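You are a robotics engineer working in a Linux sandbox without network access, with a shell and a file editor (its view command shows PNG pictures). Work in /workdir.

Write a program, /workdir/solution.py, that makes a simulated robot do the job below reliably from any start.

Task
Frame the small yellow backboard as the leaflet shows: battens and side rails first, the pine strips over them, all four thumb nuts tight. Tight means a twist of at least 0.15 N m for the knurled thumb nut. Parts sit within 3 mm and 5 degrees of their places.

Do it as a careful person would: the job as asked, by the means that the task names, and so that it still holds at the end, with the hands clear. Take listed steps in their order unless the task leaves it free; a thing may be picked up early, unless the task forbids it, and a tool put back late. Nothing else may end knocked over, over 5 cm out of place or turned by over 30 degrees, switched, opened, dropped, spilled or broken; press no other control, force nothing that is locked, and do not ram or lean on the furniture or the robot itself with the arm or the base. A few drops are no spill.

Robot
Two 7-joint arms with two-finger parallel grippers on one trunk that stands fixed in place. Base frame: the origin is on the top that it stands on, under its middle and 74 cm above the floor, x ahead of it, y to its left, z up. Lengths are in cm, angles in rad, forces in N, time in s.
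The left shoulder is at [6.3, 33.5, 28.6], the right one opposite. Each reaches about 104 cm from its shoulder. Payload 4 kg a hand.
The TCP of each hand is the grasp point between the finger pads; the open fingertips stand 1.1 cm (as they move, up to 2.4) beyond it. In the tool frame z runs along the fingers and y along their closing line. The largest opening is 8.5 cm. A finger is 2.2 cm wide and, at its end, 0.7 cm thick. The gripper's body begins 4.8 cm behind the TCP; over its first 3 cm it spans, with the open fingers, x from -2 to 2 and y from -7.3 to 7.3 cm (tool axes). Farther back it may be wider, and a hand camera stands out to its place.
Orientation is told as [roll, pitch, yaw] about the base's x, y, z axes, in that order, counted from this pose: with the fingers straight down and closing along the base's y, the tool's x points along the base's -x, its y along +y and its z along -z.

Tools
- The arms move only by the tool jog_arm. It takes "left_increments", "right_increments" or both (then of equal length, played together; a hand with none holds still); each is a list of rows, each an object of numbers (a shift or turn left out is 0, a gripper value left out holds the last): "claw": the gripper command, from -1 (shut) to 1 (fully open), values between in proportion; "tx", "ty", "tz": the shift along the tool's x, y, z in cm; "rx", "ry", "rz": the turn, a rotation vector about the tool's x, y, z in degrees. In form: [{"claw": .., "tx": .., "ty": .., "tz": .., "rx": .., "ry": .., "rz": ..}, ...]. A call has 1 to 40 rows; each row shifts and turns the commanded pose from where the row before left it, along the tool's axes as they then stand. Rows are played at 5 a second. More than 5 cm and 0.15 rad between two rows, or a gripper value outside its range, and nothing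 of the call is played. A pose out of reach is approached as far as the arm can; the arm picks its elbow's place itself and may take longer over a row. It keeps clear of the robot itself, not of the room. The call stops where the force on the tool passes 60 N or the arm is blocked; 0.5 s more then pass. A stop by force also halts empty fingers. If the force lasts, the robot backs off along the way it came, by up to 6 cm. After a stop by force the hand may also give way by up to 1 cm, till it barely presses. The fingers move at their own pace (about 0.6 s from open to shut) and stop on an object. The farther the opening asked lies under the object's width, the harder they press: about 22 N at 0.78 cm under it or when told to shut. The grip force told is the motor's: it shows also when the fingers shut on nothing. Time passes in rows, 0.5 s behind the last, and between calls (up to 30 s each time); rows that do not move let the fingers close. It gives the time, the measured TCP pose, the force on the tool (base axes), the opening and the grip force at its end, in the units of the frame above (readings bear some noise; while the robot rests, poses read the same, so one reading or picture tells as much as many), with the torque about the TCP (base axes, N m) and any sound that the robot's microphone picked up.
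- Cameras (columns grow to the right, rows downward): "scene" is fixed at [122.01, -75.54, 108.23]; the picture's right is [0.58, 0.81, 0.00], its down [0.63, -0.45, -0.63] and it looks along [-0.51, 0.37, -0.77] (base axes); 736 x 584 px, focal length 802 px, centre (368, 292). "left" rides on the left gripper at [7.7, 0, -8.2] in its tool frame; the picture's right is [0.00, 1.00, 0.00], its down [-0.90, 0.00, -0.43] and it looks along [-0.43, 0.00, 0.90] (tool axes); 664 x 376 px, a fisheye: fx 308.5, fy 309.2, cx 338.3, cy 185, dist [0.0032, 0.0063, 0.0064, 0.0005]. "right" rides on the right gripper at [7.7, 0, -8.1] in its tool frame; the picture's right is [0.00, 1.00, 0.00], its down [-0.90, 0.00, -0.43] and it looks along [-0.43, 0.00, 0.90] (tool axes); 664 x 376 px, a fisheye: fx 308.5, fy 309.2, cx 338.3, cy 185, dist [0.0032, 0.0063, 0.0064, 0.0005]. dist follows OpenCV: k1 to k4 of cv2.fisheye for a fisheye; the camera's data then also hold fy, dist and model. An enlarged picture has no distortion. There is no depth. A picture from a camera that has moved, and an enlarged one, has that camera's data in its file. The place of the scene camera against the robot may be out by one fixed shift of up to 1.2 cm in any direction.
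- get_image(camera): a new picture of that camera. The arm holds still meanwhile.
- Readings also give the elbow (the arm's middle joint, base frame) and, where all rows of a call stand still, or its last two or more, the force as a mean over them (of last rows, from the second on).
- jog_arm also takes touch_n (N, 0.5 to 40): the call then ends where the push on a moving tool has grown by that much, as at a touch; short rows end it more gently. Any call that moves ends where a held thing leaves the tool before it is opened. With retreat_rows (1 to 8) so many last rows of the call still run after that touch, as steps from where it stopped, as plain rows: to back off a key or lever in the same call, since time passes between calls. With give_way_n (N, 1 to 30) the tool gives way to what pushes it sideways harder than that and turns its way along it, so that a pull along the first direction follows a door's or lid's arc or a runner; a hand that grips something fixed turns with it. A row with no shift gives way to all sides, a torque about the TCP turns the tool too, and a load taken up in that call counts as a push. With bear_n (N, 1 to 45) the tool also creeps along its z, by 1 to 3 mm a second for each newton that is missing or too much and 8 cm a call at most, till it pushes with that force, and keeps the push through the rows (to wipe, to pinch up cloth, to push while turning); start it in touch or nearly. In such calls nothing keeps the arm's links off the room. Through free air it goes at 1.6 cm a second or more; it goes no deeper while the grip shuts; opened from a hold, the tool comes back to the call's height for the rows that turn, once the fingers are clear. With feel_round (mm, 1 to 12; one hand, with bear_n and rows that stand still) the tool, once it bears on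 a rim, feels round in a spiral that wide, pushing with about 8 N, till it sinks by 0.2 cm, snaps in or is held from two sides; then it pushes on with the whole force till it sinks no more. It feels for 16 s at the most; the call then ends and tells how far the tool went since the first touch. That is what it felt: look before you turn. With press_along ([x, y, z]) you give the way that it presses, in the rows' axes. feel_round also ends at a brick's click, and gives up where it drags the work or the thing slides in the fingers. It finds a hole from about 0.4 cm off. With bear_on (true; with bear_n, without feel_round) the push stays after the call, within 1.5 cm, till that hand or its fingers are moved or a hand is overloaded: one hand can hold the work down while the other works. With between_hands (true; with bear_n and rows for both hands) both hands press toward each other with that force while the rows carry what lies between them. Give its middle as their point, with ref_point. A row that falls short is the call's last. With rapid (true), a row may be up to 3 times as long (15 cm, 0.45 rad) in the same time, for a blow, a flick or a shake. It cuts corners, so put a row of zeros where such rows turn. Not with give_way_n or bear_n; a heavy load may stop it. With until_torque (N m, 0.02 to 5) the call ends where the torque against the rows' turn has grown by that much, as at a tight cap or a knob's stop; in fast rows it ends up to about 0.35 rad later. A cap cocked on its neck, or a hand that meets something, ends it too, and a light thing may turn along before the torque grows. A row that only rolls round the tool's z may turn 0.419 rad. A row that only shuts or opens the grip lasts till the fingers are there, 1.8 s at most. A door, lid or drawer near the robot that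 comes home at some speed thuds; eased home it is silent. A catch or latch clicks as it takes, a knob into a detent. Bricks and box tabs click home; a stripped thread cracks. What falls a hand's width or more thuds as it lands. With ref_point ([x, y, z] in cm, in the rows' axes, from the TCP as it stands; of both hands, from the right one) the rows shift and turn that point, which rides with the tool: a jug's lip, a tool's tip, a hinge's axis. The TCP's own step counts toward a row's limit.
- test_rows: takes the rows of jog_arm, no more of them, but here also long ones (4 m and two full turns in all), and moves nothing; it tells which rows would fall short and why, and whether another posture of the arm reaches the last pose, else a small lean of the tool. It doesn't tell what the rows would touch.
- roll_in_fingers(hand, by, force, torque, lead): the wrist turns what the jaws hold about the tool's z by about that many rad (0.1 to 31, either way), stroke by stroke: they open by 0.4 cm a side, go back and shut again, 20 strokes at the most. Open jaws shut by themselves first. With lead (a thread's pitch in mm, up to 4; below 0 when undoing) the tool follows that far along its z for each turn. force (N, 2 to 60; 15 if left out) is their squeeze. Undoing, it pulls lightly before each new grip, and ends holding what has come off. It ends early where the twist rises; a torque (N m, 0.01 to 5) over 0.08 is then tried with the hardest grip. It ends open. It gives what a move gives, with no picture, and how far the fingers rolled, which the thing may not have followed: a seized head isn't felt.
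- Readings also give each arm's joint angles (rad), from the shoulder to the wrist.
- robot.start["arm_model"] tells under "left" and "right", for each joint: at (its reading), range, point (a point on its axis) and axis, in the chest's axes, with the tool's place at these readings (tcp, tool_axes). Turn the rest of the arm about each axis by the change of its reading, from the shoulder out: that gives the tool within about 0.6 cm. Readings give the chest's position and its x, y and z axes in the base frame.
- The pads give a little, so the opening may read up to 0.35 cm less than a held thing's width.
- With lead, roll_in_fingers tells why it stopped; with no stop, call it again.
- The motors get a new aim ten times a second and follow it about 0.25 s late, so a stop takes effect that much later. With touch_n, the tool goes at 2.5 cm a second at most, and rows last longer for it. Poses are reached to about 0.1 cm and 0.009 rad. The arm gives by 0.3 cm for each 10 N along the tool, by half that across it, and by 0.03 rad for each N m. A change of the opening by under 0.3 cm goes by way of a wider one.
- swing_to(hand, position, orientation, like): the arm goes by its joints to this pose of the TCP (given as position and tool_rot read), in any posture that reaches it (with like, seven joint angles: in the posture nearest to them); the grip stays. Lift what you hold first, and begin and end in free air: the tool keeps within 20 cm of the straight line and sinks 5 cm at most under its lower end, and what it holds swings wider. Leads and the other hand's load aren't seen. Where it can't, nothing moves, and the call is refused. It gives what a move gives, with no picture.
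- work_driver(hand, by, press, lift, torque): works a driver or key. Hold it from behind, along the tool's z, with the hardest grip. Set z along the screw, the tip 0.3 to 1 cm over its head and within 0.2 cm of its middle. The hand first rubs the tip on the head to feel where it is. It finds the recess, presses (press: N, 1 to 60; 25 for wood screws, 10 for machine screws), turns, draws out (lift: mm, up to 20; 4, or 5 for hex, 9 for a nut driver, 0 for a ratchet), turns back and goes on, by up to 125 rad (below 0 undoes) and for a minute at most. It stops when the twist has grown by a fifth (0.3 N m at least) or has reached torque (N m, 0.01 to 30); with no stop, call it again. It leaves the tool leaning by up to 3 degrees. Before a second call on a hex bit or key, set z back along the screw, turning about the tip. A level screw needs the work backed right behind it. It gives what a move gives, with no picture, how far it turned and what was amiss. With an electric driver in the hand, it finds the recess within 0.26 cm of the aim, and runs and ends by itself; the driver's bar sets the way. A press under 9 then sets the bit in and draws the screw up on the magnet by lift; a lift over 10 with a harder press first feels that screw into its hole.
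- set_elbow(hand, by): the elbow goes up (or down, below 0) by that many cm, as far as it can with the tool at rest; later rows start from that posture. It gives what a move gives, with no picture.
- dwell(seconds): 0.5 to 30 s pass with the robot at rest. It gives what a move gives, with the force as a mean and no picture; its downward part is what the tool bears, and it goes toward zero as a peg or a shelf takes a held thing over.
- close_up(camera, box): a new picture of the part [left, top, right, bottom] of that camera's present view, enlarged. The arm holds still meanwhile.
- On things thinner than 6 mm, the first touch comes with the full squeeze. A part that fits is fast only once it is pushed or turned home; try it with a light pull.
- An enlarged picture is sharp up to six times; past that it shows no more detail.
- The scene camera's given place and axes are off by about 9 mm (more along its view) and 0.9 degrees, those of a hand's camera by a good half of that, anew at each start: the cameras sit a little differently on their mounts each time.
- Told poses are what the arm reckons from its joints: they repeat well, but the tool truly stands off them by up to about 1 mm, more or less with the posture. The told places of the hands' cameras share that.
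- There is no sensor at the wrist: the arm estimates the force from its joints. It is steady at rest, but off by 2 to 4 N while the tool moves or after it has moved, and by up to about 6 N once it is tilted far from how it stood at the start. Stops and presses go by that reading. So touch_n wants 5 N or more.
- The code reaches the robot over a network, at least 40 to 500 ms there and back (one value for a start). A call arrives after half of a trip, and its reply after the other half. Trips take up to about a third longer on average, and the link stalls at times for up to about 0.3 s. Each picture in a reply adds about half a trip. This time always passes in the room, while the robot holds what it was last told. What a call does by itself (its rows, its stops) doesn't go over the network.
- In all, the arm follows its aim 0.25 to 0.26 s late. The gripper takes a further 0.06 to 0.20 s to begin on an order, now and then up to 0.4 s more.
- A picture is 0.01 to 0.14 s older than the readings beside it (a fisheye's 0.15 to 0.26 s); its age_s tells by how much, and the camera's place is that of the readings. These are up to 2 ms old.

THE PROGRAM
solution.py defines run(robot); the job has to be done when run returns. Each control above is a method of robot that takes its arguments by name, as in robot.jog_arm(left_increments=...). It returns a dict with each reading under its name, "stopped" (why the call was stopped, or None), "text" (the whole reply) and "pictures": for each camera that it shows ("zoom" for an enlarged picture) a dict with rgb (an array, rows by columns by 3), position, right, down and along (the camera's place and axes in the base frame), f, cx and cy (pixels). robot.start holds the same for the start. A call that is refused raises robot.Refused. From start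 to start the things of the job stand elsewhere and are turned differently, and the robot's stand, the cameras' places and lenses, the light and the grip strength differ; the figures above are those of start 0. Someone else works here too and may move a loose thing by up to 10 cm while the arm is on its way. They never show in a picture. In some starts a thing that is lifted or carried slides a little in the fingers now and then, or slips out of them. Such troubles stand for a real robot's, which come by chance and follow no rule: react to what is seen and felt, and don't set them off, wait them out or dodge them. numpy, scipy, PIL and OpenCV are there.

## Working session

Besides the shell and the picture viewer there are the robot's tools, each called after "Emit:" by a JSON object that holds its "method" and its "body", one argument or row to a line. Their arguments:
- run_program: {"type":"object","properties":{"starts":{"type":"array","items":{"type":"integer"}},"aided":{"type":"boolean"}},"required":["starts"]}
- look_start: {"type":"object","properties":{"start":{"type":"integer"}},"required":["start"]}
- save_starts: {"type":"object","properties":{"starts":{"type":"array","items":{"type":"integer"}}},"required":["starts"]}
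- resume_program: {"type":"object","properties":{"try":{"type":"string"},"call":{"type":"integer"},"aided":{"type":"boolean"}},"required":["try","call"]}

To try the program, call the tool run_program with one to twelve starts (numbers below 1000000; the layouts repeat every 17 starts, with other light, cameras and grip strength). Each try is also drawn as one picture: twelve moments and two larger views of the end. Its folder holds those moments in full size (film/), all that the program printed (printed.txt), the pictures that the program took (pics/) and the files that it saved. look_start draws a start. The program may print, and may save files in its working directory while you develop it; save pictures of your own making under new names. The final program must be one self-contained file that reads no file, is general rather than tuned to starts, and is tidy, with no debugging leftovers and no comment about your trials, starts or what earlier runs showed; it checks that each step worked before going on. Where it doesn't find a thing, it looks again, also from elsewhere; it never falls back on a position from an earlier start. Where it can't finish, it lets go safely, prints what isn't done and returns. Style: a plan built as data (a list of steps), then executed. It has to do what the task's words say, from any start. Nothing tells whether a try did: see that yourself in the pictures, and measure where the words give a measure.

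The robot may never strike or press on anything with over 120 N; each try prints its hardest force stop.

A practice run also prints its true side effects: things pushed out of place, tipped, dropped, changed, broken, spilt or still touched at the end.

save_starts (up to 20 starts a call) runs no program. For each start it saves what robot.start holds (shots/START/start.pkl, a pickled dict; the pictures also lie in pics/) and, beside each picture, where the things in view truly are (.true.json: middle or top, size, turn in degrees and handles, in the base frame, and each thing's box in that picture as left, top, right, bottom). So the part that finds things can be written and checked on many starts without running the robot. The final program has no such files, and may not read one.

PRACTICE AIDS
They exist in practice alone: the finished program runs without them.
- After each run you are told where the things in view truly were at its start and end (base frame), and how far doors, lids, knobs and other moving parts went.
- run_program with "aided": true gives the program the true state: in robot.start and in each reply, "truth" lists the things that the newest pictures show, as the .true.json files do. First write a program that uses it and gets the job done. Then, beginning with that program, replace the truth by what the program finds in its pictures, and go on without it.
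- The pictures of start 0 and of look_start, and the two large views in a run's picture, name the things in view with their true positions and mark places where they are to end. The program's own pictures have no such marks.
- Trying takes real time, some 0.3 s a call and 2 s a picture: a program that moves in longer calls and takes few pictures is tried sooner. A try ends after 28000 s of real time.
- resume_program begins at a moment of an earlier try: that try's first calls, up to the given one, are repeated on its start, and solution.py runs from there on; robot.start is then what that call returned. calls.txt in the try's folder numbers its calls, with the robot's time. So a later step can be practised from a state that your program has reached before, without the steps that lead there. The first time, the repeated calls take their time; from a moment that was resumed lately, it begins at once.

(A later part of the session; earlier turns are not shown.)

Emit:
{"method": "run_program", "body": {
  "starts": [1006,1014,300,301,302,303,304,305,306,308],
  "aided": true
}}

```text
start 1006: the program ran to its end; ended at 2078 s after 1307 calls; force stops 0; side effects: none; picture: runs/024_start1006/film.png
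truly, at the start (base frame, cm): small yellow backboard middle [52.0, -12.5, 3.4], turned 0.0 degrees; yellow frame batten middle [33.0, -17.0, 1.8], turned 90.0 degrees; yellow frame batten middle [71.0, -17.0, 1.8], turned 90.0 degrees; brown side rail middle [27.5, -17.0, 1.8], turned 90.0 degrees; brown side rail middle [76.5, -17.0, 1.8], turned 90.0 degrees; short pine cover strip middle [22.0, -17.0, 1.5], turned 90.0 degrees; short pine cover strip middle [82.0, -17.0, 1.5], turned 90.0 degrees; long pine cover strip middle [15.1, -13.0, 1.5], turned 92.0 degrees; long pine cover strip middle [88.5, -13.1, 1.5], turned -79.0 degrees; knurled thumb nut middle [41.6, -33.7, 1.1], turned -163.0 degrees; knurled thumb nut middle [43.8, -27.9, 1.5], turned 119.0 degrees; knurled thumb nut middle [71.1, -36.1, 0.6], turned -172.0 degrees; knurled thumb nut middle [61.8, -34.3, 1.2], turned 0.0 degrees; picture frame leaflet middle [44.5, 16.3, 13.3], turned -1.0 degrees; frame work board middle [52.0, -17.0, 0.5], turned 0.0 degrees
truly, at the end (base frame, cm): small yellow backboard middle [52.1, -12.5, 3.4], turned 0.0 degrees; yellow frame batten middle [52.1, -21.3, 2.7], turned 0.0 degrees; yellow frame batten middle [52.2, -3.7, 2.7], turned 179.0 degrees; brown side rail middle [64.9, -12.6, 2.7], turned -90.0 degrees; brown side rail middle [39.3, -12.3, 2.7], turned 90.0 degrees; short pine cover strip middle [39.2, -12.4, 4.2], turned 89.0 degrees; short pine cover strip middle [64.9, -12.6, 4.2], turned 90.0 degrees; long pine cover strip middle [52.2, -3.7, 4.2], turned -1.0 degrees; long pine cover strip middle [52.1, -21.3, 4.2], turned -1.0 degrees; knurled thumb nut middle [39.2, -21.2, 6.0], turned 155.0 degrees; knurled thumb nut middle [39.3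, -3.6, 5.9], turned -40.0 degrees; knurled thumb nut middle [64.9, -3.8, 6.0], turned 48.0 degrees; knurled thumb nut middle [64.8, -21.4, 5.9], turned 6.0 degrees; frame work board middle [52.0, -17.0, 0.5], turned 0.0 degrees; picture frame leaflet middle [44.5, 16.3, 13.3], turned -1.0 degrees
fit side rail: the part slipped out of the fingers
fit side rail: the arm fell short
fit side rail: the part slipped out of the fingers
fit side rail: the side rail does not come to lie flat
fit side rail: the part slipped out of the fingers
fit side rail: the side rail does not come to lie flat
fit long strip: the part slipped out of the fingers
fit long strip: the part slipped out of the fingers
fit nut: the part slipped out of the fingers
fit nut: the nut has shifted in the fingers
done 12

start 1014: the program ran to its end; ended at 673 s after 399 calls; force stops 0; side effects: none; picture: runs/024_start1014/film.png
truly, at the start (base frame, cm): small yellow backboard middle [52.1, -14.8, 3.4], turned -179.0 degrees; yellow frame batten middle [33.0, -17.0, 1.8], turned 90.0 degrees; yellow frame batten middle [71.0, -17.0, 1.8], turned 90.0 degrees; brown side rail middle [27.5, -17.0, 1.8], turned 90.0 degrees; brown side rail middle [76.5, -17.0, 1.8], turned 90.0 degrees; short pine cover strip middle [22.0, -17.0, 1.5], turned 90.0 degrees; short pine cover strip middle [85.6, -21.6, 1.5], turned 93.0 degrees; long pine cover strip middle [16.5, -17.0, 1.5], turned 90.0 degrees; long pine cover strip middle [90.5, -16.1, 1.5], turned -89.0 degrees; knurled thumb nut middle [11.3, -18.0, 1.1], turned 180.0 degrees; knurled thumb nut middle [46.9, -35.8, 0.6], turned 70.0 degrees; knurled thumb nut middle [56.6, -36.2, 0.6], turned 90.0 degrees; knurled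 thumb nut middle [63.7, -31.4, 1.5], turned -3.0 degrees; picture frame leaflet middle [50.5, 16.3, 13.3], turned -2.0 degrees; frame work board middle [52.0, -17.0, 0.5], turned 0.0 degrees
truly, at the end (base frame, cm): small yellow backboard middle [52.3, -14.5, 3.4], turned 179.0 degrees; yellow frame batten middle [52.1, -23.4, 2.7], turned -1.0 degrees; yellow frame batten middle [52.4, -5.7, 2.7], turned 179.0 degrees; brown side rail middle [39.5, -14.4, 2.7], turned -91.0 degrees; brown side rail middle [65.1, -14.8, 2.7], turned 89.0 degrees; short pine cover strip middle [39.4, -14.3, 4.2], turned 89.0 degrees; short pine cover strip middle [65.0, -14.8, 4.2], turned -91.0 degrees; long pine cover strip middle [52.4, -5.8, 4.2], turned -1.0 degrees; long pine cover strip middle [52.1, -23.3, 4.2], turned 179.0 degrees; knurled thumb nut middle [64.9, -23.5, 5.9], turned 108.0 degrees; knurled thumb nut middle [39.6, -5.5, 5.9], turned -29.0 degrees; knurled thumb nut middle [39.3, -23.1, 6.0], turned -64.0 degrees; knurled thumb nut middle [65.2, -5.9, 5.9], turned -148.0 degrees; frame work board middle [52.0, -17.0, 0.5], turned 0.0 degrees; picture frame leaflet middle [50.5, 16.3, 13.3], turned -2.0 degrees
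done 12

start 300: the program ran to its end; ended at 996 s after 577 calls; force stops 0; side effects: none; picture: runs/024_start300/film.png
truly, at the start (base frame, cm): small yellow backboard middle [52.1, -14.8, 3.4], turned -179.0 degrees; yellow frame batten middle [33.0, -17.0, 1.8], turned 90.0 degrees; yellow frame batten middle [71.0, -17.0, 1.8], turned 90.0 degrees; brown side rail middle [27.5, -17.0, 1.8], turned 90.0 degrees; brown side rail middle [76.5, -17.0, 1.8], turned 90.0 degrees; short pine cover strip middle [22.0, -17.0, 1.5], turned 90.0 degrees; short pine cover strip middle [85.6, -21.6, 1.5], turned 93.0 degrees; long pine cover strip middle [16.5, -17.0, 1.5], turned 90.0 degrees; long pine cover strip middle [90.5, -16.1, 1.5], turned -89.0 degrees; knurled thumb nut middle [11.3, -18.0, 1.1], turned 180.0 degrees; knurled thumb nut middle [46.9, -35.8, 0.6], turned 70.0 degrees; knurled thumb nut middle [56.6, -36.2, 0.6], turned 90.0 degrees; knurled thumb nut middle [63.7, -31.4, 1.5], turned -3.0 degrees; picture frame leaflet middle [50.5, 16.3, 13.3], turned -2.0 degrees; frame work board middle [52.0, -17.0, 0.5], turned 0.0 degrees
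truly, at the end (base frame, cm): small yellow backboard middle [52.1, -15.0, 3.4], turned -179.0 degrees; yellow frame batten middle [52.2, -23.8, 2.7], turned 1.0 degrees; yellow frame batten middle [52.0, -6.2, 2.7], turned -179.0 degrees; brown side rail middle [39.4, -15.1, 2.7], turned -90.0 degrees; brown side rail middle [64.9, -14.9, 2.7], turned 91.0 degrees; short pine cover strip middle [39.3, -15.2, 4.2], turned 91.0 degrees; short pine cover strip middle [65.0, -14.9, 4.2], turned -89.0 degrees; long pine cover strip middle [52.1, -6.2, 4.2], turned 1.0 degrees; long pine cover strip middle [52.2, -23.8, 4.2], turned -179.0 degrees; knurled thumb nut middle [65.1, -23.6, 5.9], turned 93.0 degrees; knurled thumb nut middle [39.2, -6.4, 6.0], turned -38.0 degrees; knurled thumb nut middle [39.5, -24.0, 6.0], turned 21.0 degrees; knurled thumb nut middle [64.8, -6.0, 5.9], turned -145.0 degrees; frame work board middle [52.0, -17.0, 0.5], turned 0.0 degrees; picture frame leaflet middle [50.5, 16.3, 13.3], turned -2.0 degrees
fit short strip: the part slipped out of the fingers
fit short strip: the short strip sits askew in the fingers
fit nut: the part slipped out of the fingers
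done 12

start 301: the program ran to its end; ended at 1396 s after 681 calls; force stops 0; side effects: none; picture: runs/024_start301/film.png
truly, at the start (base frame, cm): small yellow backboard middle [55.7, -14.1, 3.4], turned -92.0 degrees; yellow frame batten middle [33.0, -17.0, 1.8], turned 90.0 degrees; yellow frame batten middle [71.0, -17.0, 1.8], turned 90.0 degrees; brown side rail middle [27.5, -17.0, 1.8], turned 90.0 degrees; brown side rail middle [76.5, -17.0, 1.8], turned 90.0 degrees; short pine cover strip middle [21.6, -7.0, 1.5], turned 93.0 degrees; short pine cover strip middle [82.0, -17.0, 1.5], turned 90.0 degrees; long pine cover strip middle [16.5, -17.0, 1.5], turned 90.0 degrees; long pine cover strip middle [90.4, -18.7, 1.5], turned 76.0 degrees; knurled thumb nut middle [12.1, -18.0, 1.5], turned 92.0 degrees; knurled thumb nut middle [39.8, -35.6, 0.6], turned 179.0 degrees; knurled thumb nut middle [66.2, -34.4, 0.6], turned 166.0 degrees; knurled thumb nut middle [61.9, -31.2, 1.5], turned -179.0 degrees; picture frame leaflet middle [54.5, 16.7, 13.3], turned 14.0 degrees; frame work board middle [52.0, -17.0, 0.5], turned 0.0 degrees
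truly, at the end (base frame, cm): small yellow backboard middle [55.8, -14.1, 3.4], turned -92.0 degrees; yellow frame batten middle [47.0, -13.9, 2.7], turned 88.0 degrees; yellow frame batten middle [64.5, -14.4, 2.7], turned 88.0 degrees; brown side rail middle [56.2, -1.3, 2.7], turned -2.0 degrees; brown side rail middle [55.4, -26.9, 2.7], turned 179.0 degrees; short pine cover strip middle [55.4, -26.9, 4.2], turned -2.0 degrees; short pine cover strip middle [56.2, -1.3, 4.2], turned 178.0 degrees; long pine cover strip middle [47.0, -13.9, 4.2], turned -92.0 degrees; long pine cover strip middle [64.6, -14.3, 4.2], turned -92.0 degrees; knurled thumb nut middle [64.2, -27.2, 5.9], turned -114.0 degrees; knurled thumb nut middle [46.6, -26.6, 5.9], turned 110.0 degrees; knurled thumb nut middle [64.9, -1.6, 5.9], turned -84.0 degrees; knurled thumb nut middle [47.4, -1.0, 5.9], turned 95.0 degrees; frame work board middle [52.0, -17.0, 0.5], turned 0.0 degrees
fit short strip: the fingers missed the short strip
fit nut: the part slipped out of the fingers
fit nut: the part slipped out of the fingers
fit nut: the part slipped out of the fingers
done 12

start 302: the program ran to its end; ended at 843 s after 498 calls; force stops 0; side effects: none; picture: runs/024_start302/film.png
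truly, at the start (base frame, cm): small yellow backboard middle [52.0, -12.5, 3.4], turned 0.0 degrees; yellow frame batten middle [33.0, -17.0, 1.8], turned 90.0 degrees; yellow frame batten middle [70.4, -35.2, 0.9], turned 178.0 degrees; brown side rail middle [27.5, -17.0, 1.8], turned 90.0 degrees; brown side rail middle [74.8, -10.1, 1.8], turned 93.0 degrees; short pine cover strip middle [22.0, -17.0, 1.5], turned 90.0 degrees; short pine cover strip middle [81.4, -8.9, 1.5], turned -102.0 degrees; long pine cover strip middle [7.6, -17.7, 1.3], turned 175.0 degrees; long pine cover strip middle [87.5, -17.0, 1.5], turned 90.0 degrees; knurled thumb nut middle [22.2, -29.8, 1.5], turned -110.0 degrees; knurled thumb nut middle [44.5, -32.1, 1.5], turned -5.0 degrees; knurled thumb nut middle [68.5, -29.5, 1.5], turned -87.0 degrees; knurled thumb nut middle [73.6, -21.0, 1.5], turned 74.0 degrees; picture frame leaflet middle [42.2, 14.3, 13.3], turned -3.0 degrees; frame work board middle [52.0, -17.0, 0.5], turned 0.0 degrees
truly, at the end (base frame, cm): small yellow backboard middle [52.6, -11.6, 3.4], turned 2.0 degrees; yellow frame batten middle [52.3, -2.8, 2.7], turned -178.0 degrees; yellow frame batten middle [52.9, -20.4, 2.7], turned -178.0 degrees; brown side rail middle [39.9, -12.0, 2.7], turned 92.0 degrees; brown side rail middle [65.5, -11.2, 2.7], turned 92.0 degrees; short pine cover strip middle [39.8, -12.1, 4.2], turned 92.0 degrees; short pine cover strip middle [65.5, -11.2, 4.2], turned -88.0 degrees; long pine cover strip middle [52.3, -2.9, 4.2], turned 2.0 degrees; long pine cover strip middle [52.9, -20.4, 4.2], turned 2.0 degrees; knurled thumb nut middle [65.7, -20.0, 6.0], turned 84.0 degrees; knurled thumb nut middle [39.6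, -3.2, 5.9], turned -132.0 degrees; knurled thumb nut middle [40.1, -20.8, 5.9], turned 120.0 degrees; knurled thumb nut middle [65.2, -2.4, 6.0], turned -89.0 degrees; frame work board middle [52.0, -17.0, 0.5], turned 0.0 degrees; picture frame leaflet middle [42.2, 14.3, 13.3], turned -3.0 degrees
fit side rail: the part slipped out of the fingers
fit nut: the part slipped out of the fingers
done 12

start 303: the program ran to its end; ended at 742 s after 417 calls; force stops 0; side effects: none; picture: runs/024_start303/film.png
truly, at the start (base frame, cm): small yellow backboard middle [53.5, -13.1, 3.4], turned 0.0 degrees; yellow frame batten middle [34.5, -17.5, 1.8], turned 90.0 degrees; yellow frame batten middle [72.5, -17.6, 1.8], turned 90.0 degrees; brown side rail middle [29.0, -17.5, 1.8], turned 90.0 degrees; brown side rail middle [78.0, -17.7, 1.8], turned 90.0 degrees; short pine cover strip middle [23.5, -17.5, 1.5], turned 90.0 degrees; short pine cover strip middle [83.1, -23.6, 1.5], turned -88.0 degrees; long pine cover strip middle [18.0, -17.5, 1.5], turned 90.0 degrees; long pine cover strip middle [89.0, -17.7, 1.5], turned 90.0 degrees; knurled thumb nut middle [24.0, -31.1, 1.5], turned 167.0 degrees; knurled thumb nut middle [52.2, -31.5, 1.5], turned 23.0 degrees; knurled thumb nut middle [63.6, -34.5, 0.8], turned -64.0 degrees; knurled thumb nut middle [67.0, -28.8, 1.5], turned 109.0 degrees; picture frame leaflet middle [60.9, 14.7, 13.3], turned -7.0 degrees; frame work board middle [53.5, -17.6, 0.5], turned 0.0 degrees
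truly, at the end (base frame, cm): small yellow backboard middle [53.6, -13.2, 3.4], turned 0.0 degrees; yellow frame batten middle [53.5, -22.0, 2.7], turned 0.0 degrees; yellow frame batten middle [53.6, -4.4, 2.7], turned 180.0 degrees; brown side rail middle [40.7, -13.1, 2.7], turned 90.0 degrees; brown side rail middle [66.4, -13.2, 2.7], turned 90.0 degrees; short pine cover strip middle [40.7, -13.1, 4.2], turned 89.0 degrees; short pine cover strip middle [66.4, -13.3, 4.2], turned -91.0 degrees; long pine cover strip middle [53.6, -4.4, 4.2], turned -1.0 degrees; long pine cover strip middle [53.4, -22.0, 4.2], turned 0.0 degrees; knurled thumb nut middle [40.7, -21.9, 5.9], turned 7.0 degrees; knurled thumb nut middle [40.8, -4.3, 5.9], turned -119.0 degrees; knurled thumb nut middle [66.3, -22.1, 5.9], turned -159.0 degrees; knurled thumb nut middle [66.4, -4.5, 5.9], turned -55.0 degrees; frame work board middle [53.5, -17.6, 0.5], turned 0.0 degrees
fit side rail: the fingers met something on the way to the side rail
done 12

start 304: the program ran to its end; ended at 732 s after 411 calls; force stops 0; side effects: none; picture: runs/024_start304/film.png
truly, at the start (base frame, cm): small yellow backboard middle [52.9, -12.5, 3.4], turned 2.0 degrees; yellow frame batten middle [34.0, -17.6, 1.8], turned 92.0 degrees; yellow frame batten middle [72.0, -16.4, 1.8], turned 92.0 degrees; brown side rail middle [28.5, -17.7, 1.8], turned 92.0 degrees; brown side rail middle [77.5, -16.3, 1.8], turned 92.0 degrees; short pine cover strip middle [23.0, -17.9, 1.5], turned 92.0 degrees; short pine cover strip middle [95.9, -13.0, 1.1], turned -70.0 degrees; long pine cover strip middle [17.1, -22.8, 1.5], turned 90.0 degrees; long pine cover strip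 middle [87.7, -10.2, 1.5], turned 97.0 degrees; knurled thumb nut middle [46.3, -26.2, 1.5], turned 1.0 degrees; knurled thumb nut middle [39.6, -34.3, 0.8], turned 74.0 degrees; knurled thumb nut middle [54.3, -28.3, 1.5], turned 176.0 degrees; knurled thumb nut middle [62.8, -31.6, 1.5], turned -82.0 degrees; picture frame leaflet middle [60.8, 12.7, 13.3], turned 0.0 degrees; frame work board middle [53.0, -17.0, 0.5], turned 2.0 degrees
truly, at the end (base frame, cm): small yellow backboard middle [52.7, -13.2, 3.4], turned -1.0 degrees; yellow frame batten middle [52.5, -22.0, 2.7], turned -1.0 degrees; yellow frame batten middle [53.0, -4.4, 2.7], turned 179.0 degrees; brown side rail middle [40.0, -12.9, 2.7], turned -91.0 degrees; brown side rail middle [65.6, -13.5, 2.7], turned 89.0 degrees; short pine cover strip middle [39.9, -13.0, 4.2], turned 89.0 degrees; short pine cover strip middle [65.6, -13.5, 4.2], turned -91.0 degrees; long pine cover strip middle [52.9, -4.4, 4.2], turned 179.0 degrees; long pine cover strip middle [52.6, -21.9, 4.2], turned 179.0 degrees; knurled thumb nut middle [40.1, -4.1, 6.0], turned -64.0 degrees; knurled thumb nut middle [65.3, -22.3, 5.9], turned -21.0 degrees; knurled thumb nut middle [65.7, -4.7, 5.9], turned 33.0 degrees; knurled thumb nut middle [39.7, -21.7, 5.9], turned 117.0 degrees; frame work board middle [53.0, -17.0, 0.5], turned 2.0 degrees; picture frame leaflet middle [60.8, 12.7, 13.3], turned 0.0 degrees
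done 12

start 305: the program ran to its end; ended at 1518 s after 897 calls; force stops 0; side effects: none; picture: runs/024_start305/film.png
truly, at the start (base frame, cm): small yellow backboard middle [52.0, -12.5, 3.4], turned 0.0 degrees; yellow frame batten middle [33.0, -17.0, 1.8], turned 90.0 degrees; yellow frame batten middle [71.0, -17.0, 1.8], turned 90.0 degrees; brown side rail middle [28.8, -9.5, 1.8], turned -91.0 degrees; brown side rail middle [76.5, -17.0, 1.8], turned 90.0 degrees; short pine cover strip middle [22.0, -17.0, 1.5], turned 90.0 degrees; short pine cover strip middle [82.0, -17.0, 1.5], turned 90.0 degrees; long pine cover strip middle [16.5, -17.0, 1.5], turned 90.0 degrees; long pine cover strip middle [94.1, -23.8, 1.2], turned 110.0 degrees; knurled thumb nut middle [38.0, -35.8, 0.6], turned 153.0 degrees; knurled thumb nut middle [48.5, -28.2, 1.5], turned 0.0 degrees; knurled thumb nut middle [71.2, -35.6, 0.6], turned 126.0 degrees; knurled thumb nut middle [57.4, -34.4, 0.6], turned -17.0 degrees; picture frame leaflet middle [58.7, 15.4, 13.3], turned -11.0 degrees; frame work board middle [52.0, -17.0, 0.5], turned 0.0 degrees
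truly, at the end (base frame, cm): small yellow backboard middle [51.5, -12.1, 3.4], turned -1.0 degrees; yellow frame batten middle [51.6, -3.3, 2.7], turned 179.0 degrees; yellow frame batten middle [51.4, -20.9, 2.7], turned -1.0 degrees; brown side rail middle [38.8, -11.8, 2.7], turned -91.0 degrees; brown side rail middle [64.4, -12.3, 2.7], turned 89.0 degrees; short pine cover strip middle [38.7, -11.8, 4.2], turned 89.0 degrees; short pine cover strip middle [64.3, -12.3, 4.2], turned 89.0 degrees; long pine cover strip middle [51.7, -3.3, 4.2], turned -1.0 degrees; long pine cover strip middle [51.4, -20.9, 4.2], turned 179.0 degrees; knurled thumb nut middle [38.6, -20.7, 6.0], turned 30.0 degrees; knurled thumb nut middle [38.9, -3.1, 5.9], turned -126.0 degrees; knurled thumb nut middle [64.5, -3.5, 6.0], turned 37.0 degrees; knurled thumb nut middle [64.2, -21.1, 6.0], turned -113.0 degrees; frame work board middle [52.0, -17.0, 0.5], turned 0.0 degrees
fit batten: the part slipped out of the fingers
fit batten: the batten does not come to lie flat
fit batten: the batten does not come to lie flat
fit batten: the batten does not come to lie flat
fit side rail: the part slipped out of the fingers
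done 12

start 306: the program ran to its end; ended at 780 s after 403 calls; force stops 0; side effects: none; picture: runs/024_start306/film.png
truly, at the start (base frame, cm): small yellow backboard middle [53.8, -12.8, 3.4], turned -3.0 degrees; yellow frame batten middle [33.0, -17.0, 1.8], turned 90.0 degrees; yellow frame batten middle [71.0, -17.0, 1.8], turned 90.0 degrees; brown side rail middle [28.2, -9.1, 1.8], turned 86.0 degrees; brown side rail middle [76.5, -17.0, 1.8], turned 90.0 degrees; short pine cover strip middle [22.0, -17.0, 1.5], turned 90.0 degrees; short pine cover strip middle [82.0, -17.0, 1.5], turned 90.0 degrees; long pine cover strip middle [17.0, -23.4, 1.5], turned -86.0 degrees; long pine cover strip middle [90.5, -25.4, 1.5], turned -71.0 degrees; knurled thumb nut middle [43.7, -28.3, 1.5], turned 144.0 degrees; knurled thumb nut middle [27.2, -30.5, 1.5], turned 174.0 degrees; knurled thumb nut middle [66.7, -27.6, 1.5], turned 20.0 degrees; knurled thumb nut middle [58.9, -35.2, 0.6], turned -44.0 degrees; picture frame leaflet middle [53.7, 13.7, 13.3], turned -5.0 degrees; frame work board middle [52.0, -17.0, 0.5], turned 0.0 degrees
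truly, at the end (base frame, cm): small yellow backboard middle [53.9, -12.8, 3.4], turned -4.0 degrees; yellow frame batten middle [53.3, -21.6, 2.7], turned 176.0 degrees; yellow frame batten middle [54.5, -4.0, 2.7], turned 176.0 degrees; brown side rail middle [41.1, -12.0, 2.7], turned 87.0 degrees; brown side rail middle [66.6, -13.6, 2.7], turned 87.0 degrees; short pine cover strip middle [66.7, -13.6, 4.2], turned 86.0 degrees; short pine cover strip middle [41.0, -11.9, 4.2], turned 86.0 degrees; long pine cover strip middle [53.3, -21.6, 4.2], turned -4.0 degrees; long pine cover strip middle [54.5, -4.0, 4.2], turned -4.0 degrees; knurled thumb nut middle [40.5, -20.7, 5.9], turned -15.0 degrees; knurled thumb nut middle [41.7, -3.2, 6.0], turned 53.0 degrees; knurled thumb nut middle [66.1, -22.4, 5.9], turned -116.0 degrees; knurled thumb nut middle [67.2, -4.8, 5.9], turned -143.0 degrees; frame work board middle [52.0, -17.0, 0.5], turned 0.0 degrees; picture frame leaflet middle [53.7, 13.7, 13.3], turned -5.0 degrees
done 12

start 308: the program ran to its end; ended at 687 s after 431 calls; force stops 0; side effects: none; picture: runs/024_start308/film.png
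truly, at the start (base frame, cm): small yellow backboard middle [52.0, -12.5, 3.4], turned 0.0 degrees; yellow frame batten middle [33.0, -17.0, 1.8], turned 90.0 degrees; yellow frame batten middle [71.0, -17.0, 1.8], turned 90.0 degrees; brown side rail middle [27.5, -17.0, 1.8], turned 90.0 degrees; brown side rail middle [76.2, -18.5, 1.8], turned 95.0 degrees; short pine cover strip middle [22.0, -17.0, 1.5], turned 90.0 degrees; short pine cover strip middle [82.0, -17.0, 1.5], turned 90.0 degrees; long pine cover strip middle [10.4, -15.2, 1.2], turned -89.0 degrees; long pine cover strip middle [92.4, -14.3, 1.4], turned -74.0 degrees; knurled thumb nut middle [39.1, -35.7, 0.6], turned 124.0 degrees; knurled thumb nut middle [32.4, -35.2, 0.6], turned -121.0 degrees; knurled thumb nut middle [67.3, -35.7, 0.6], turned 120.0 degrees; knurled thumb nut middle [61.3, -30.5, 1.5], turned 83.0 degrees; picture frame leaflet middle [58.5, 14.6, 13.3], turned 5.0 degrees; frame work board middle [52.0, -17.0, 0.5], turned 0.0 degrees
truly, at the end (base frame, cm): small yellow backboard middle [52.1, -12.5, 3.4], turned 0.0 degrees; yellow frame batten middle [52.1, -21.3, 2.7], turned 0.0 degrees; yellow frame batten middle [52.1, -3.7, 2.7], turned 180.0 degrees; brown side rail middle [39.3, -12.5, 2.7], turned -91.0 degrees; brown side rail middle [64.9, -12.6, 2.7], turned 90.0 degrees; short pine cover strip middle [39.2, -12.5, 4.2], turned 90.0 degrees; short pine cover strip middle [64.9, -12.6, 4.2], turned 90.0 degrees; long pine cover strip middle [52.2, -3.7, 4.2], turned -180.0 degrees; long pine cover strip middle [52.1, -21.3, 4.2], turned -1.0 degrees; knurled thumb nut middle [39.3, -3.7, 6.0], turned 50.0 degrees; knurled thumb nut middle [39.3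, -21.3, 5.9], turned 143.0 degrees; knurled thumb nut middle [64.9, -21.4, 5.9], turned 24.0 degrees; knurled thumb nut middle [64.9, -3.8, 5.9], turned -53.0 degrees; frame work board middle [52.0, -17.0, 0.5], turned 0.0 degrees
fit nut: the part slipped out of the fingers
done 12
```

```bash
cd /workdir; cat dev/lg.sh; grep -n '=== STEP\|!! carry' runs/024_start305/out.txt | head -20; grep -v '^   #\|^  [a-z]\|held before\|search\|overlook\|SIGHT' runs/024_start305/out.txt | sed -n 8,60p | cut -c1-170
```

```text
#!/bin/bash
# compact log: dev/lg.sh run [from] [to]
sed -n "${2:-1},${3:-9999}p" runs/$1/out.txt | grep -v -E "PIC|jog_1  |search  missing \[\]|held before" | sed -E 's/ q\[[^]]*\]//; s/ Mz[-0-9.]+//; s/stopped in row ([0-9]+) \(right hand\): the force on the tool changed.*/TOUCH\1/; s/^   //; s/\/[0-9]+ / /' | cut -c1-${W:-200}
5:=== STEP 0 fit batten attempt 0 after call 3
62: !! carry_out the part slipped out of the fingers
63:=== STEP 0 fit batten attempt 1 after call 38
247: !! carry_out the batten does not come to lie flat
248:=== STEP 0 fit batten attempt 2 after call 171
350:=== STEP 1 fit batten attempt 0 after call 241
478: !! carry_out the batten does not come to lie flat
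479:=== STEP 1 fit batten attempt 1 after call 338
665: !! carry_out the batten does not come to lie flat
666:=== STEP 1 fit batten attempt 2 after call 474
763:=== STEP 2 fit side rail attempt 0 after call 540
779: !! carry_out the part slipped out of the fingers
780:=== STEP 2 fit side rail attempt 1 after call 551
873:=== STEP 3 fit side rail attempt 0 after call 614
907:=== STEP 4 fit short strip attempt 0 after call 636
944:=== STEP 5 fit short strip attempt 0 after call 661
1002:=== STEP 6 fit long strip attempt 0 after call 702
1036:=== STEP 7 fit long strip attempt 0 after call 724
1110:=== STEP 8 fit nut attempt 0 after call 776
1154:=== STEP 9 fit nut attempt 0 after call 808
 held [0.04,-0.04,1.79] rot[-0.5,-0.1,-0.3] s0.97 handy=True
 way clear
 !! line_up the part slipped out of the fingers
 !! carry_out the part slipped out of the fingers
=== STEP 0 fit batten attempt 1 after call 38
SURVEY mount[0.473,-0.383,0.08,0.007,0.,0.004] backboard[52.05,-12.44,1.75] h0.1 T0 s0.81 work board[52.,-16.95,0.84] h0.1 T0 s0.69
 IN THE WAY batten[52.22,-6.32,2.95] h177.4 T90 s0.84
 grasp batten[52.22,-6.32,2.95] h177.4 T90 s0.84 -> c7.7 [52.22,-6.32,5.3] yaw177.4 l-0.1 r-0.1 d54 o3.6 skew0 x-0.0
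 recheck batten[52.24,-6.34,2.95] h177.5 T90 s0.84
 grasp batten[52.24,-6.34,2.95] h177.5 T90 s0.84 -> c7.6 [52.24,-6.34,5.3] yaw177.5 l-0.0 r0.0 d54 o3.6 skew0 x0.0
 held [-0.03,0.01,2.3] rot[-89.9,0.,0.] UNSEEN handy=False
 way clear
 set down batten[65.99,-30.38,1.8] h-179.9 T0 s0.84
 grasp batten[65.99,-30.38,1.8] h-179.9 T0 s0.84 -> c0.0 [65.99,-30.38,3.55] yaw180.1 l-0.0 r0.0 d60 o4.2 skew0 x0.0
 recheck nut[71.26,-35.64,0.68] h-3.9 T8 s0.97; batten[65.99,-30.38,1.8] h-179.9 T0 s0.00
 grasp batten[65.95,-29.41,2.05] h0.6 T90 s0.80 -> c7.6 [65.95,-29.41,4.4] yaw180.6 l0.0 r-0.0 d60 o3.6 skew0 x0.0
 held [-0.03,0.,2.34] rot[89.9,0.1,0.1] UNSEEN handy=False
 way clear
 set down batten[68.99,-30.48,1.8] h-0.4 T0 s0.80
 grasp batten[68.99,-30.48,1.8] h-0.4 T0 s0.80 -> c0.0 [68.99,-30.48,3.55] yaw179.6 l-0.0 r0.0 d63 o4.2 skew0 x0.0
 recheck nut[71.31,-35.59,0.6] h-5.1 T0 s0.89; batten[68.99,-30.48,1.8] h-0.4 T0 s0.00
 grasp batten[69.05,-31.47,2.05] h0.2 T90 s0.86 -> c7.6 [69.05,-31.47,4.4] yaw180.2 l0.0 r0.0 d63 o3.6 skew0 x0.0
 held [-0.06,-0.03,2.37] rot[-89.7,0.4,-0.1] UNSEEN handy=False
 way clear
 set down batten[69.02,-30.44,1.8] h0.1 T0 s0.86
 grasp batten[69.02,-30.44,1.8] h0.1 T0 s0.86 -> c0.0 [69.02,-30.44,3.55] yaw180.1 l-0.0 r0.0 d63 o4.2 skew0 x0.0
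 recheck nut[71.29,-35.58,0.6] h-5.4 T0 s0.91; batten[69.02,-30.44,1.8] h0.1 T0 s0.00
 grasp batten[68.98,-29.27,2.04] h0.1 T90 s0.80 -> c7.6 [68.98,-29.27,4.39] yaw180.1 l0.0 r-0.0 d63 o3.6 skew0 x0.0
 held [-0.08,0.04,2.38] rot[89.7,0.,0.2] UNSEEN handy=False
 way clear
 set down batten[68.89,-30.46,1.8] h-0.5 T0 s0.80
 grasp batten[68.89,-30.46,1.8] h-0.5 T0 s0.80 -> c0.0 [68.89,-30.46,3.55] yaw179.5 l-0.0 r0.0 d63 o4.2 skew0 x0.0
 recheck nut[71.29,-35.58,0.6] h-4.8 T0 s0.88; batten[68.89,-30.46,1.8] h-0.5 T0 s0.00
 grasp batten[68.94,-31.42,2.05] h-0.4 T90 s0.86 -> c7.6 [68.94,-31.42,4.4] yaw179.6 l0.0 r0.0 d63 o3.6 skew0 x0.0
 held [0.04,0.02,2.31] rot[90.,-0.1,0.2] UNSEEN handy=False
 way clear
 set down batten[69.1,-30.37,1.8] h-0.1 T0 s0.86
 grasp batten[69.1,-30.37,1.8] h-0.1 T0 s0.86 -> c0.0 [69.1,-30.37,3.55] yaw179.9 l-0.0 r0.0 d63 o4.2 skew0 x0.0
 recheck nut[71.3,-35.59,0.6] h-4.7 T0 s0.89; batten[69.1,-30.37,1.8] h-0.1 T0 s0.00
 grasp batten[69.08,-31.37,2.05] h-0.0 T90 s0.86 -> c7.6 [69.08,-31.37,4.4] yaw180.0 l0.0 r0.0 d63 o3.6 skew0 x0.0
 held [-0.03,0.02,2.43] rot[89.9,0.2,-0.1] UNSEEN handy=False
 !! carry_out the batten does not come to lie flat
=== STEP 0 fit batten attempt 2 after call 171
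 set down batten[69.,-30.44,1.8] h0.3 T0 s0.86
SURVEY mount[0.506,-0.373,0.094,0.007,0.,0.004] backboard[52.04,-12.45,1.75] h0.0 T0 s0.84 work board[51.97,-17.,0.82] h0.0 T0 s0.66
 way clear
 grasp batten[33.04,-16.96,1.76] h90.1 T0 s0.93 -> c0.6 [33.05,-18.97,3.51] yaw90.1 l-0.1 r0.2 d31 o3.6 skew0 x-2.0
 recheck batten[33.04,-16.98,1.75] h90.1 T0 s0.96; side rail[28.81,-9.42,1.69] h89.1 T0 s0.92
 grasp batten[33.04,-16.98,1.75] h90.1 T0 s0.96 -> c0.5 [33.04,-18.98,3.5] yaw90.1 l-0.0 r-0.0 d31 o3.6 skew0 x-2.0
 held [-1.96,-0.04,2.37] rot[0.2,-3.5,0.2] s0.87 handy=True
 way clear
 held [-1.92,0.03,2.5] rot[0.2,-2.8,-0.5] s0.76 handy=True
 line_up [53.82,-3.65,5.23] yaw179.5 l3.0 r0.2 d55 vs board [53.82,-3.63,5.24]
```

```bash
cd /workdir; grep -n '=== STEP\|!! carry' runs/024_start1006/out.txt | head -24;
```

```text
5:=== STEP 0 fit batten attempt 0 after call 3
80:=== STEP 1 fit batten attempt 0 after call 52
116:=== STEP 2 fit side rail attempt 0 after call 76
137: !! carry_out the part slipped out of the fingers
138:=== STEP 2 fit side rail attempt 1 after call 89
280: !! carry_out the arm fell short
281:=== STEP 2 fit side rail attempt 2 after call 191
371:=== STEP 3 fit side rail attempt 0 after call 251
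498: !! carry_out the part slipped out of the fingers
499:=== STEP 3 fit side rail attempt 1 after call 348
678: !! carry_out the side rail does not come to lie flat
679:=== STEP 3 fit side rail attempt 2 after call 479
859: !! carry_out the part slipped out of the fingers
860:=== STEP 3 fit side rail attempt 3 after call 612
1042: !! carry_out the side rail does not come to lie flat
1043:=== STEP 3 fit side rail attempt 4 after call 746
1180:=== STEP 4 fit short strip attempt 0 after call 844
1219:=== STEP 5 fit short strip attempt 0 after call 871
1253:=== STEP 6 fit long strip attempt 0 after call 893
1288:=== STEP 7 fit long strip attempt 0 after call 916
1310: !! carry_out the part slipped out of the fingers
1311:=== STEP 7 fit long strip attempt 1 after call 931
1374: !! carry_out the part slipped out of the fingers
1375:=== STEP 7 fit long strip attempt 2 after call 976
```

```bash
cd /workdir; W=190 dev/lg.sh 024_start305 96 150 | grep -v '^  [a-z]'; echo ......; W=190 dev/lg.sh 024_start305 666 762 | grep -v '^  [a-z]' | tail -62 | head -40
```

```text
#65 jog_14  [53.47,-21.76,31.52] yaw168.2 l10.1 r0.1 d55 F[1.,-1.,0.] o8.53 t129 
#68 set_ {'by': 15} [53.48,-21.76,31.55] yaw168.2 l10.1 r0.1 d55 F[1.,-2.,0.] o8.53 t132 
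#69 jog_9  [82.44,-20.95,30.47] yaw177.9 l21.8 r0.1 d73 F[2.,-2.,2.] o8.53 t134 
#72 jog_10  [78.1,-29.28,27.3] yaw117.9 l25.3 r-0.2 d73 F[2.,0.,1.] o8.53 t138 
 search batten[33.06,-16.96,1.81] h90.1 T0 s0.89; short strip[22.07,-16.98,1.46] h90.1 T0 s0.86; short strip[82.07,-16.93,1.47] h90.0 T0 s0.86; long strip[16.55,-17.,1.46] h90.1 T0 s0.85; si
SURVEY mount[0.473,-0.383,0.08,0.007,0.,0.004] backboard[52.05,-12.44,1.75] h0.1 T0 s0.81 work board[52.,-16.95,0.84] h0.1 T0 s0.69
 IN THE WAY batten[52.22,-6.32,2.95] h177.4 T90 s0.84
 grasp batten[52.22,-6.32,2.95] h177.4 T90 s0.84 -> c7.7 [52.22,-6.32,5.3] yaw177.4 l-0.1 r-0.1 d54 o3.6 skew0 x-0.0
#76 jog_11  [52.25,-6.26,18.46] yaw177.2 l-0.2 r-0.2 d57 F[4.,-3.,2.] o8.53 t160 
 recheck batten[52.24,-6.34,2.95] h177.5 T90 s0.84
 grasp batten[52.24,-6.34,2.95] h177.5 T90 s0.84 -> c7.6 [52.24,-6.34,5.3] yaw177.5 l-0.0 r0.0 d54 o3.6 skew0 x0.0
#80 jog_4  [52.18,-6.32,8.28] yaw177.6 l-0.0 r0.1 d54 F[2.,0.,2.] o3.64 t164 
#81 jog_7 {'touch_n': 9.0} [52.27,-6.32,5.25] yaw177.5 l-0.0 r0.1 d54 F[3.,-1.,4.] o3.64 t166 
#82 jog_2  [52.28,-6.32,5.26] yaw177.5 l0.1 r0.1 d54 F[3.,-1.,5.] o1.81 t167 
#83 jog_8  [52.26,-6.33,6.75] yaw177.5 l-0.0 r0.1 d54 F[1.,-2.,0.] o1.81 t170 
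#84 jog_6  [52.21,-6.31,9.69] yaw177.5 l-0.0 r0.1 d55 F[1.,-1.,-1.] o1.81 t172 
 held [-0.03,0.01,2.3] rot[-89.9,0.,0.] UNSEEN handy=False
 way clear
#88 jog_18  [66.15,-32.08,6.84] yaw180.0 l0.4 r-45.2 d64 F[0.,-2.,3.] o1.81 t178 
#89 jog_7 {'touch_n': 6.0} [66.03,-31.99,4.35] yaw180.1 l-0.3 r-44.9 d64 F[2.,-3.,5.] o1.81 t180 
#90 jog_2  [66.01,-32.,4.44] yaw180.1 l-0.3 r-44.8 d64 F[2.,-3.,4.] o3.23 t182 
#91 jog_9  [66.05,-34.17,8.54] yaw180.1 l-0.3 r-44.8 d64 F[1.,-2.,3.] o3.23 t184 
 set down batten[65.99,-30.38,1.8] h-179.9 T0 s0.84
 grasp batten[65.99,-30.38,1.8] h-179.9 T0 s0.84 -> c0.0 [65.99,-30.38,3.55] yaw180.1 l-0.0 r0.0 d60 o4.2 skew0 x0.0
#93 jog_8  [65.98,-30.36,16.63] yaw179.8 l-0.0 r0.0 d63 F[2.,0.,-2.] o8.53 t187 
 recheck nut[71.26,-35.64,0.68] h-3.9 T8 s0.97; batten[65.99,-30.38,1.8] h-179.9 T0 s0.00
 search batten[65.95,-29.41,2.05] h0.6 T90 s0.80 missing []
 grasp batten[65.95,-29.41,2.05] h0.6 T90 s0.80 -> c7.6 [65.95,-29.41,4.4] yaw180.6 l0.0 r-0.0 d60 o3.6 skew0 x0.0
#97 jog_4  [65.96,-29.38,7.29] yaw180.8 l-0.0 r0.0 d61 F[2.,-1.,3.] o3.64 t192 
......
=== STEP 1 fit batten attempt 2 after call 474
#476 jog_16  [70.58,-16.96,6.22] yaw270.1 l0.1 r-0.1 d67 F[2.,-1.,-1.] o2.39 t814 
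#477 jog_8 {'touch_n': 6.0} [70.44,-16.92,3.57] yaw270.0 l0.1 r-0.2 d67 F[1.,-2.,1.] o2.39 t816 
#478 jog_2  [70.45,-16.92,3.59] yaw270.0 l0.1 r-0.2 d67 F[2.,-2.,1.] o3.84 t818 
#479 jog_7  [70.46,-16.94,8.71] yaw270.0 l0.1 r-0.2 d67 F[2.,-2.,-2.] o3.84 t820 
 set down batten[70.41,-16.9,1.8] h90.0 T0 s0.94
#480 jog_25  [52.06,-25.87,30.06] yaw89.7 l0.1 r-0.2 d57 F[2.,-2.,-1.] o8.53 t826 
#481 swin {'position': [52, -26, 30], 'orientation': [0, 0, 1.5707963267948966], 'like': [0.15, 0.45, 0, 1.4, 0, 1.3, -1.7]} [51.96,-26.,30.] yaw90.2 l-0.0 r0.3 d57 F[1.,-1.,-1.] o8.53 t828 
#482 jog_4  [51.61,-13.38,26.49] yaw90.0 l-0.1 r-0.2 d57 F[2.,-2.,-1.] o8.53 t830 
 overlook backboard[51.43,-11.99,1.71] h-0.5 T0 s0.81
 SIGHT none
#485 jog_7  [52.24,-12.95,26.54] yaw130.1 l0.1 r0.1 d58 F[1.,-2.,2.] o8.53 t834 
 overlook backboard[51.46,-11.99,1.7] h-0.5 T0 s0.81
 SIGHT none
#488 jog_15  [52.26,-11.03,26.51] yaw230.0 l-0.2 r0.1 d59 F[2.,-3.,0.] o8.53 t840 
 overlook backboard[51.49,-12.,1.67] h-0.5 T0 s0.81
 SIGHT none
#491 set_ {'by': 15} [52.25,-11.04,26.54] yaw229.9 l-0.1 r0.1 d59 F[2.,-2.,1.] o8.53 t843 
#492 jog_18  [53.39,-18.52,27.81] yaw102.0 l-0.0 r-0.2 d58 F[1.,1.,1.] o8.53 t847 
#495 jog_14  [35.31,-19.86,34.19] yaw192.1 l-9.1 r-0.3 d52 F[3.,-3.,0.] o8.53 t852 
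#498 jog_14  [32.04,-13.86,29.9] yaw282.0 l-0.2 r-10.8 d49 F[2.,-2.,1.] o8.53 t857 
#501 jog_8  [56.69,-12.4,25.73] yaw282.2 l0.1 r-0.1 d62 F[2.,-2.,1.] o8.53 t860 
#504 jog_14  [54.95,-20.31,31.66] yaw192.0 l10.2 r0.1 d56 F[2.,-1.,0.] o8.53 t865 
#507 jog_9  [82.09,-18.91,30.32] yaw201.7 l21.5 r-0.1 d73 F[0.,-2.,0.] o8.53 t868 
#510 jog_10  [80.23,-25.85,27.35] yaw142.1 l25.1 r-0.2 d71 F[2.,-2.,-1.] o8.53 t872 
 search batten[70.49,-16.9,1.77] h90.0 T0 s0.92; short strip[22.07,-16.98,1.41] h90.1 T0 s0.86; short strip[82.04,-16.92,1.45] h90.1 T0 s0.89; long strip[16.55,-16.99,1.42] h90.1 T0 s0.86; l
SURVEY mount[0.506,-0.373,0.094,0.007,0.,0.004] backboard[51.47,-11.98,1.7] h-0.5 T0 s0.80 work board[51.99,-16.96,0.78] h0.1 T0 s0.67
 way clear
 grasp batten[70.49,-16.9,1.77] h90.0 T0 s0.92 -> c0.1 [70.49,-16.9,3.52] yaw90.0 l-0.0 r-0.1 d67 o4.2 skew0 x0.0
#514 jog_10  [70.55,-16.86,16.57] yaw90.2 l-0.0 r-0.2 d69 F[2.,-2.,2.] o8.53 t886 
 recheck batten[70.47,-16.9,1.72] h90.0 T0 s0.96; side rail[76.56,-16.93,1.69] h90.1 T0 s0.94
 grasp batten[70.47,-16.9,1.72] h90.0 T0 s0.96 -> c0.0 [70.47,-16.9,3.47] yaw90.0 l-0.1 r-0.0 d67 o4.2 skew0 x-0.0
#518 set_ {'by': 15} [70.54,-16.91,16.46] yaw90.1 l-0.0 r-0.2 d69 F[1.,-2.,0.] o8.53 t889 
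#519 jog_4  [70.37,-16.82,6.5] yaw90.1 l-0.2 r0.2 d67 F[1.,-3.,2.] o4.24 t890 
#520 jog_8 {'touch_n': 9.0} [70.52,-16.97,3.38] yaw89.7 l-0.0 r0.0 d67 F[2.,-3.,2.] o4.24 t892 
#521 jog_2  [70.53,-16.95,3.45] yaw89.7 l-0.0 r0.0 d67 F[3.,-2.,2.] o2.39 t894 
#522 jog_8  [70.58,-16.98,4.9] yaw89.7 l-0.0 r0.0 d67 F[0.,-1.,-1.] o2.39 t896 
#523 jog_2  [70.54,-16.97,6.42] yaw89.7 l-0.0 r0.0 d67 F[2.,0.,0.] o2.39 t897 
 held [0.,-0.02,1.76] rot[-0.1,0.4,-0.1] s0.96 handy=True
 way clear
```

```bash
cd /workdir; grep -l 'T90\|T89' runs/0[12]*/out.txt | while read f; do echo $f $(grep -c 'held \[.*rot\[-\?\(8[5-9]\|9[0-5]\)' $f) $(grep 'held \[.*rot\[-\?\(8[5-9]\|9[0-5]\)' -B6 $f | grep -o 'grasp [a-z ]*' | sort | uniq -c | tr '\n' ' '); done | awk '$2>0'
```

```text
runs/012_start53/out.txt 1
runs/016_start70/out.txt 2
runs/017_start172/out.txt 1
runs/018_start189/out.txt 1
runs/019_start240/out.txt 1
runs/022_start274/out.txt 1
runs/024_start1006/out.txt 28
runs/024_start305/out.txt 17
runs/024_start308/out.txt 1
```

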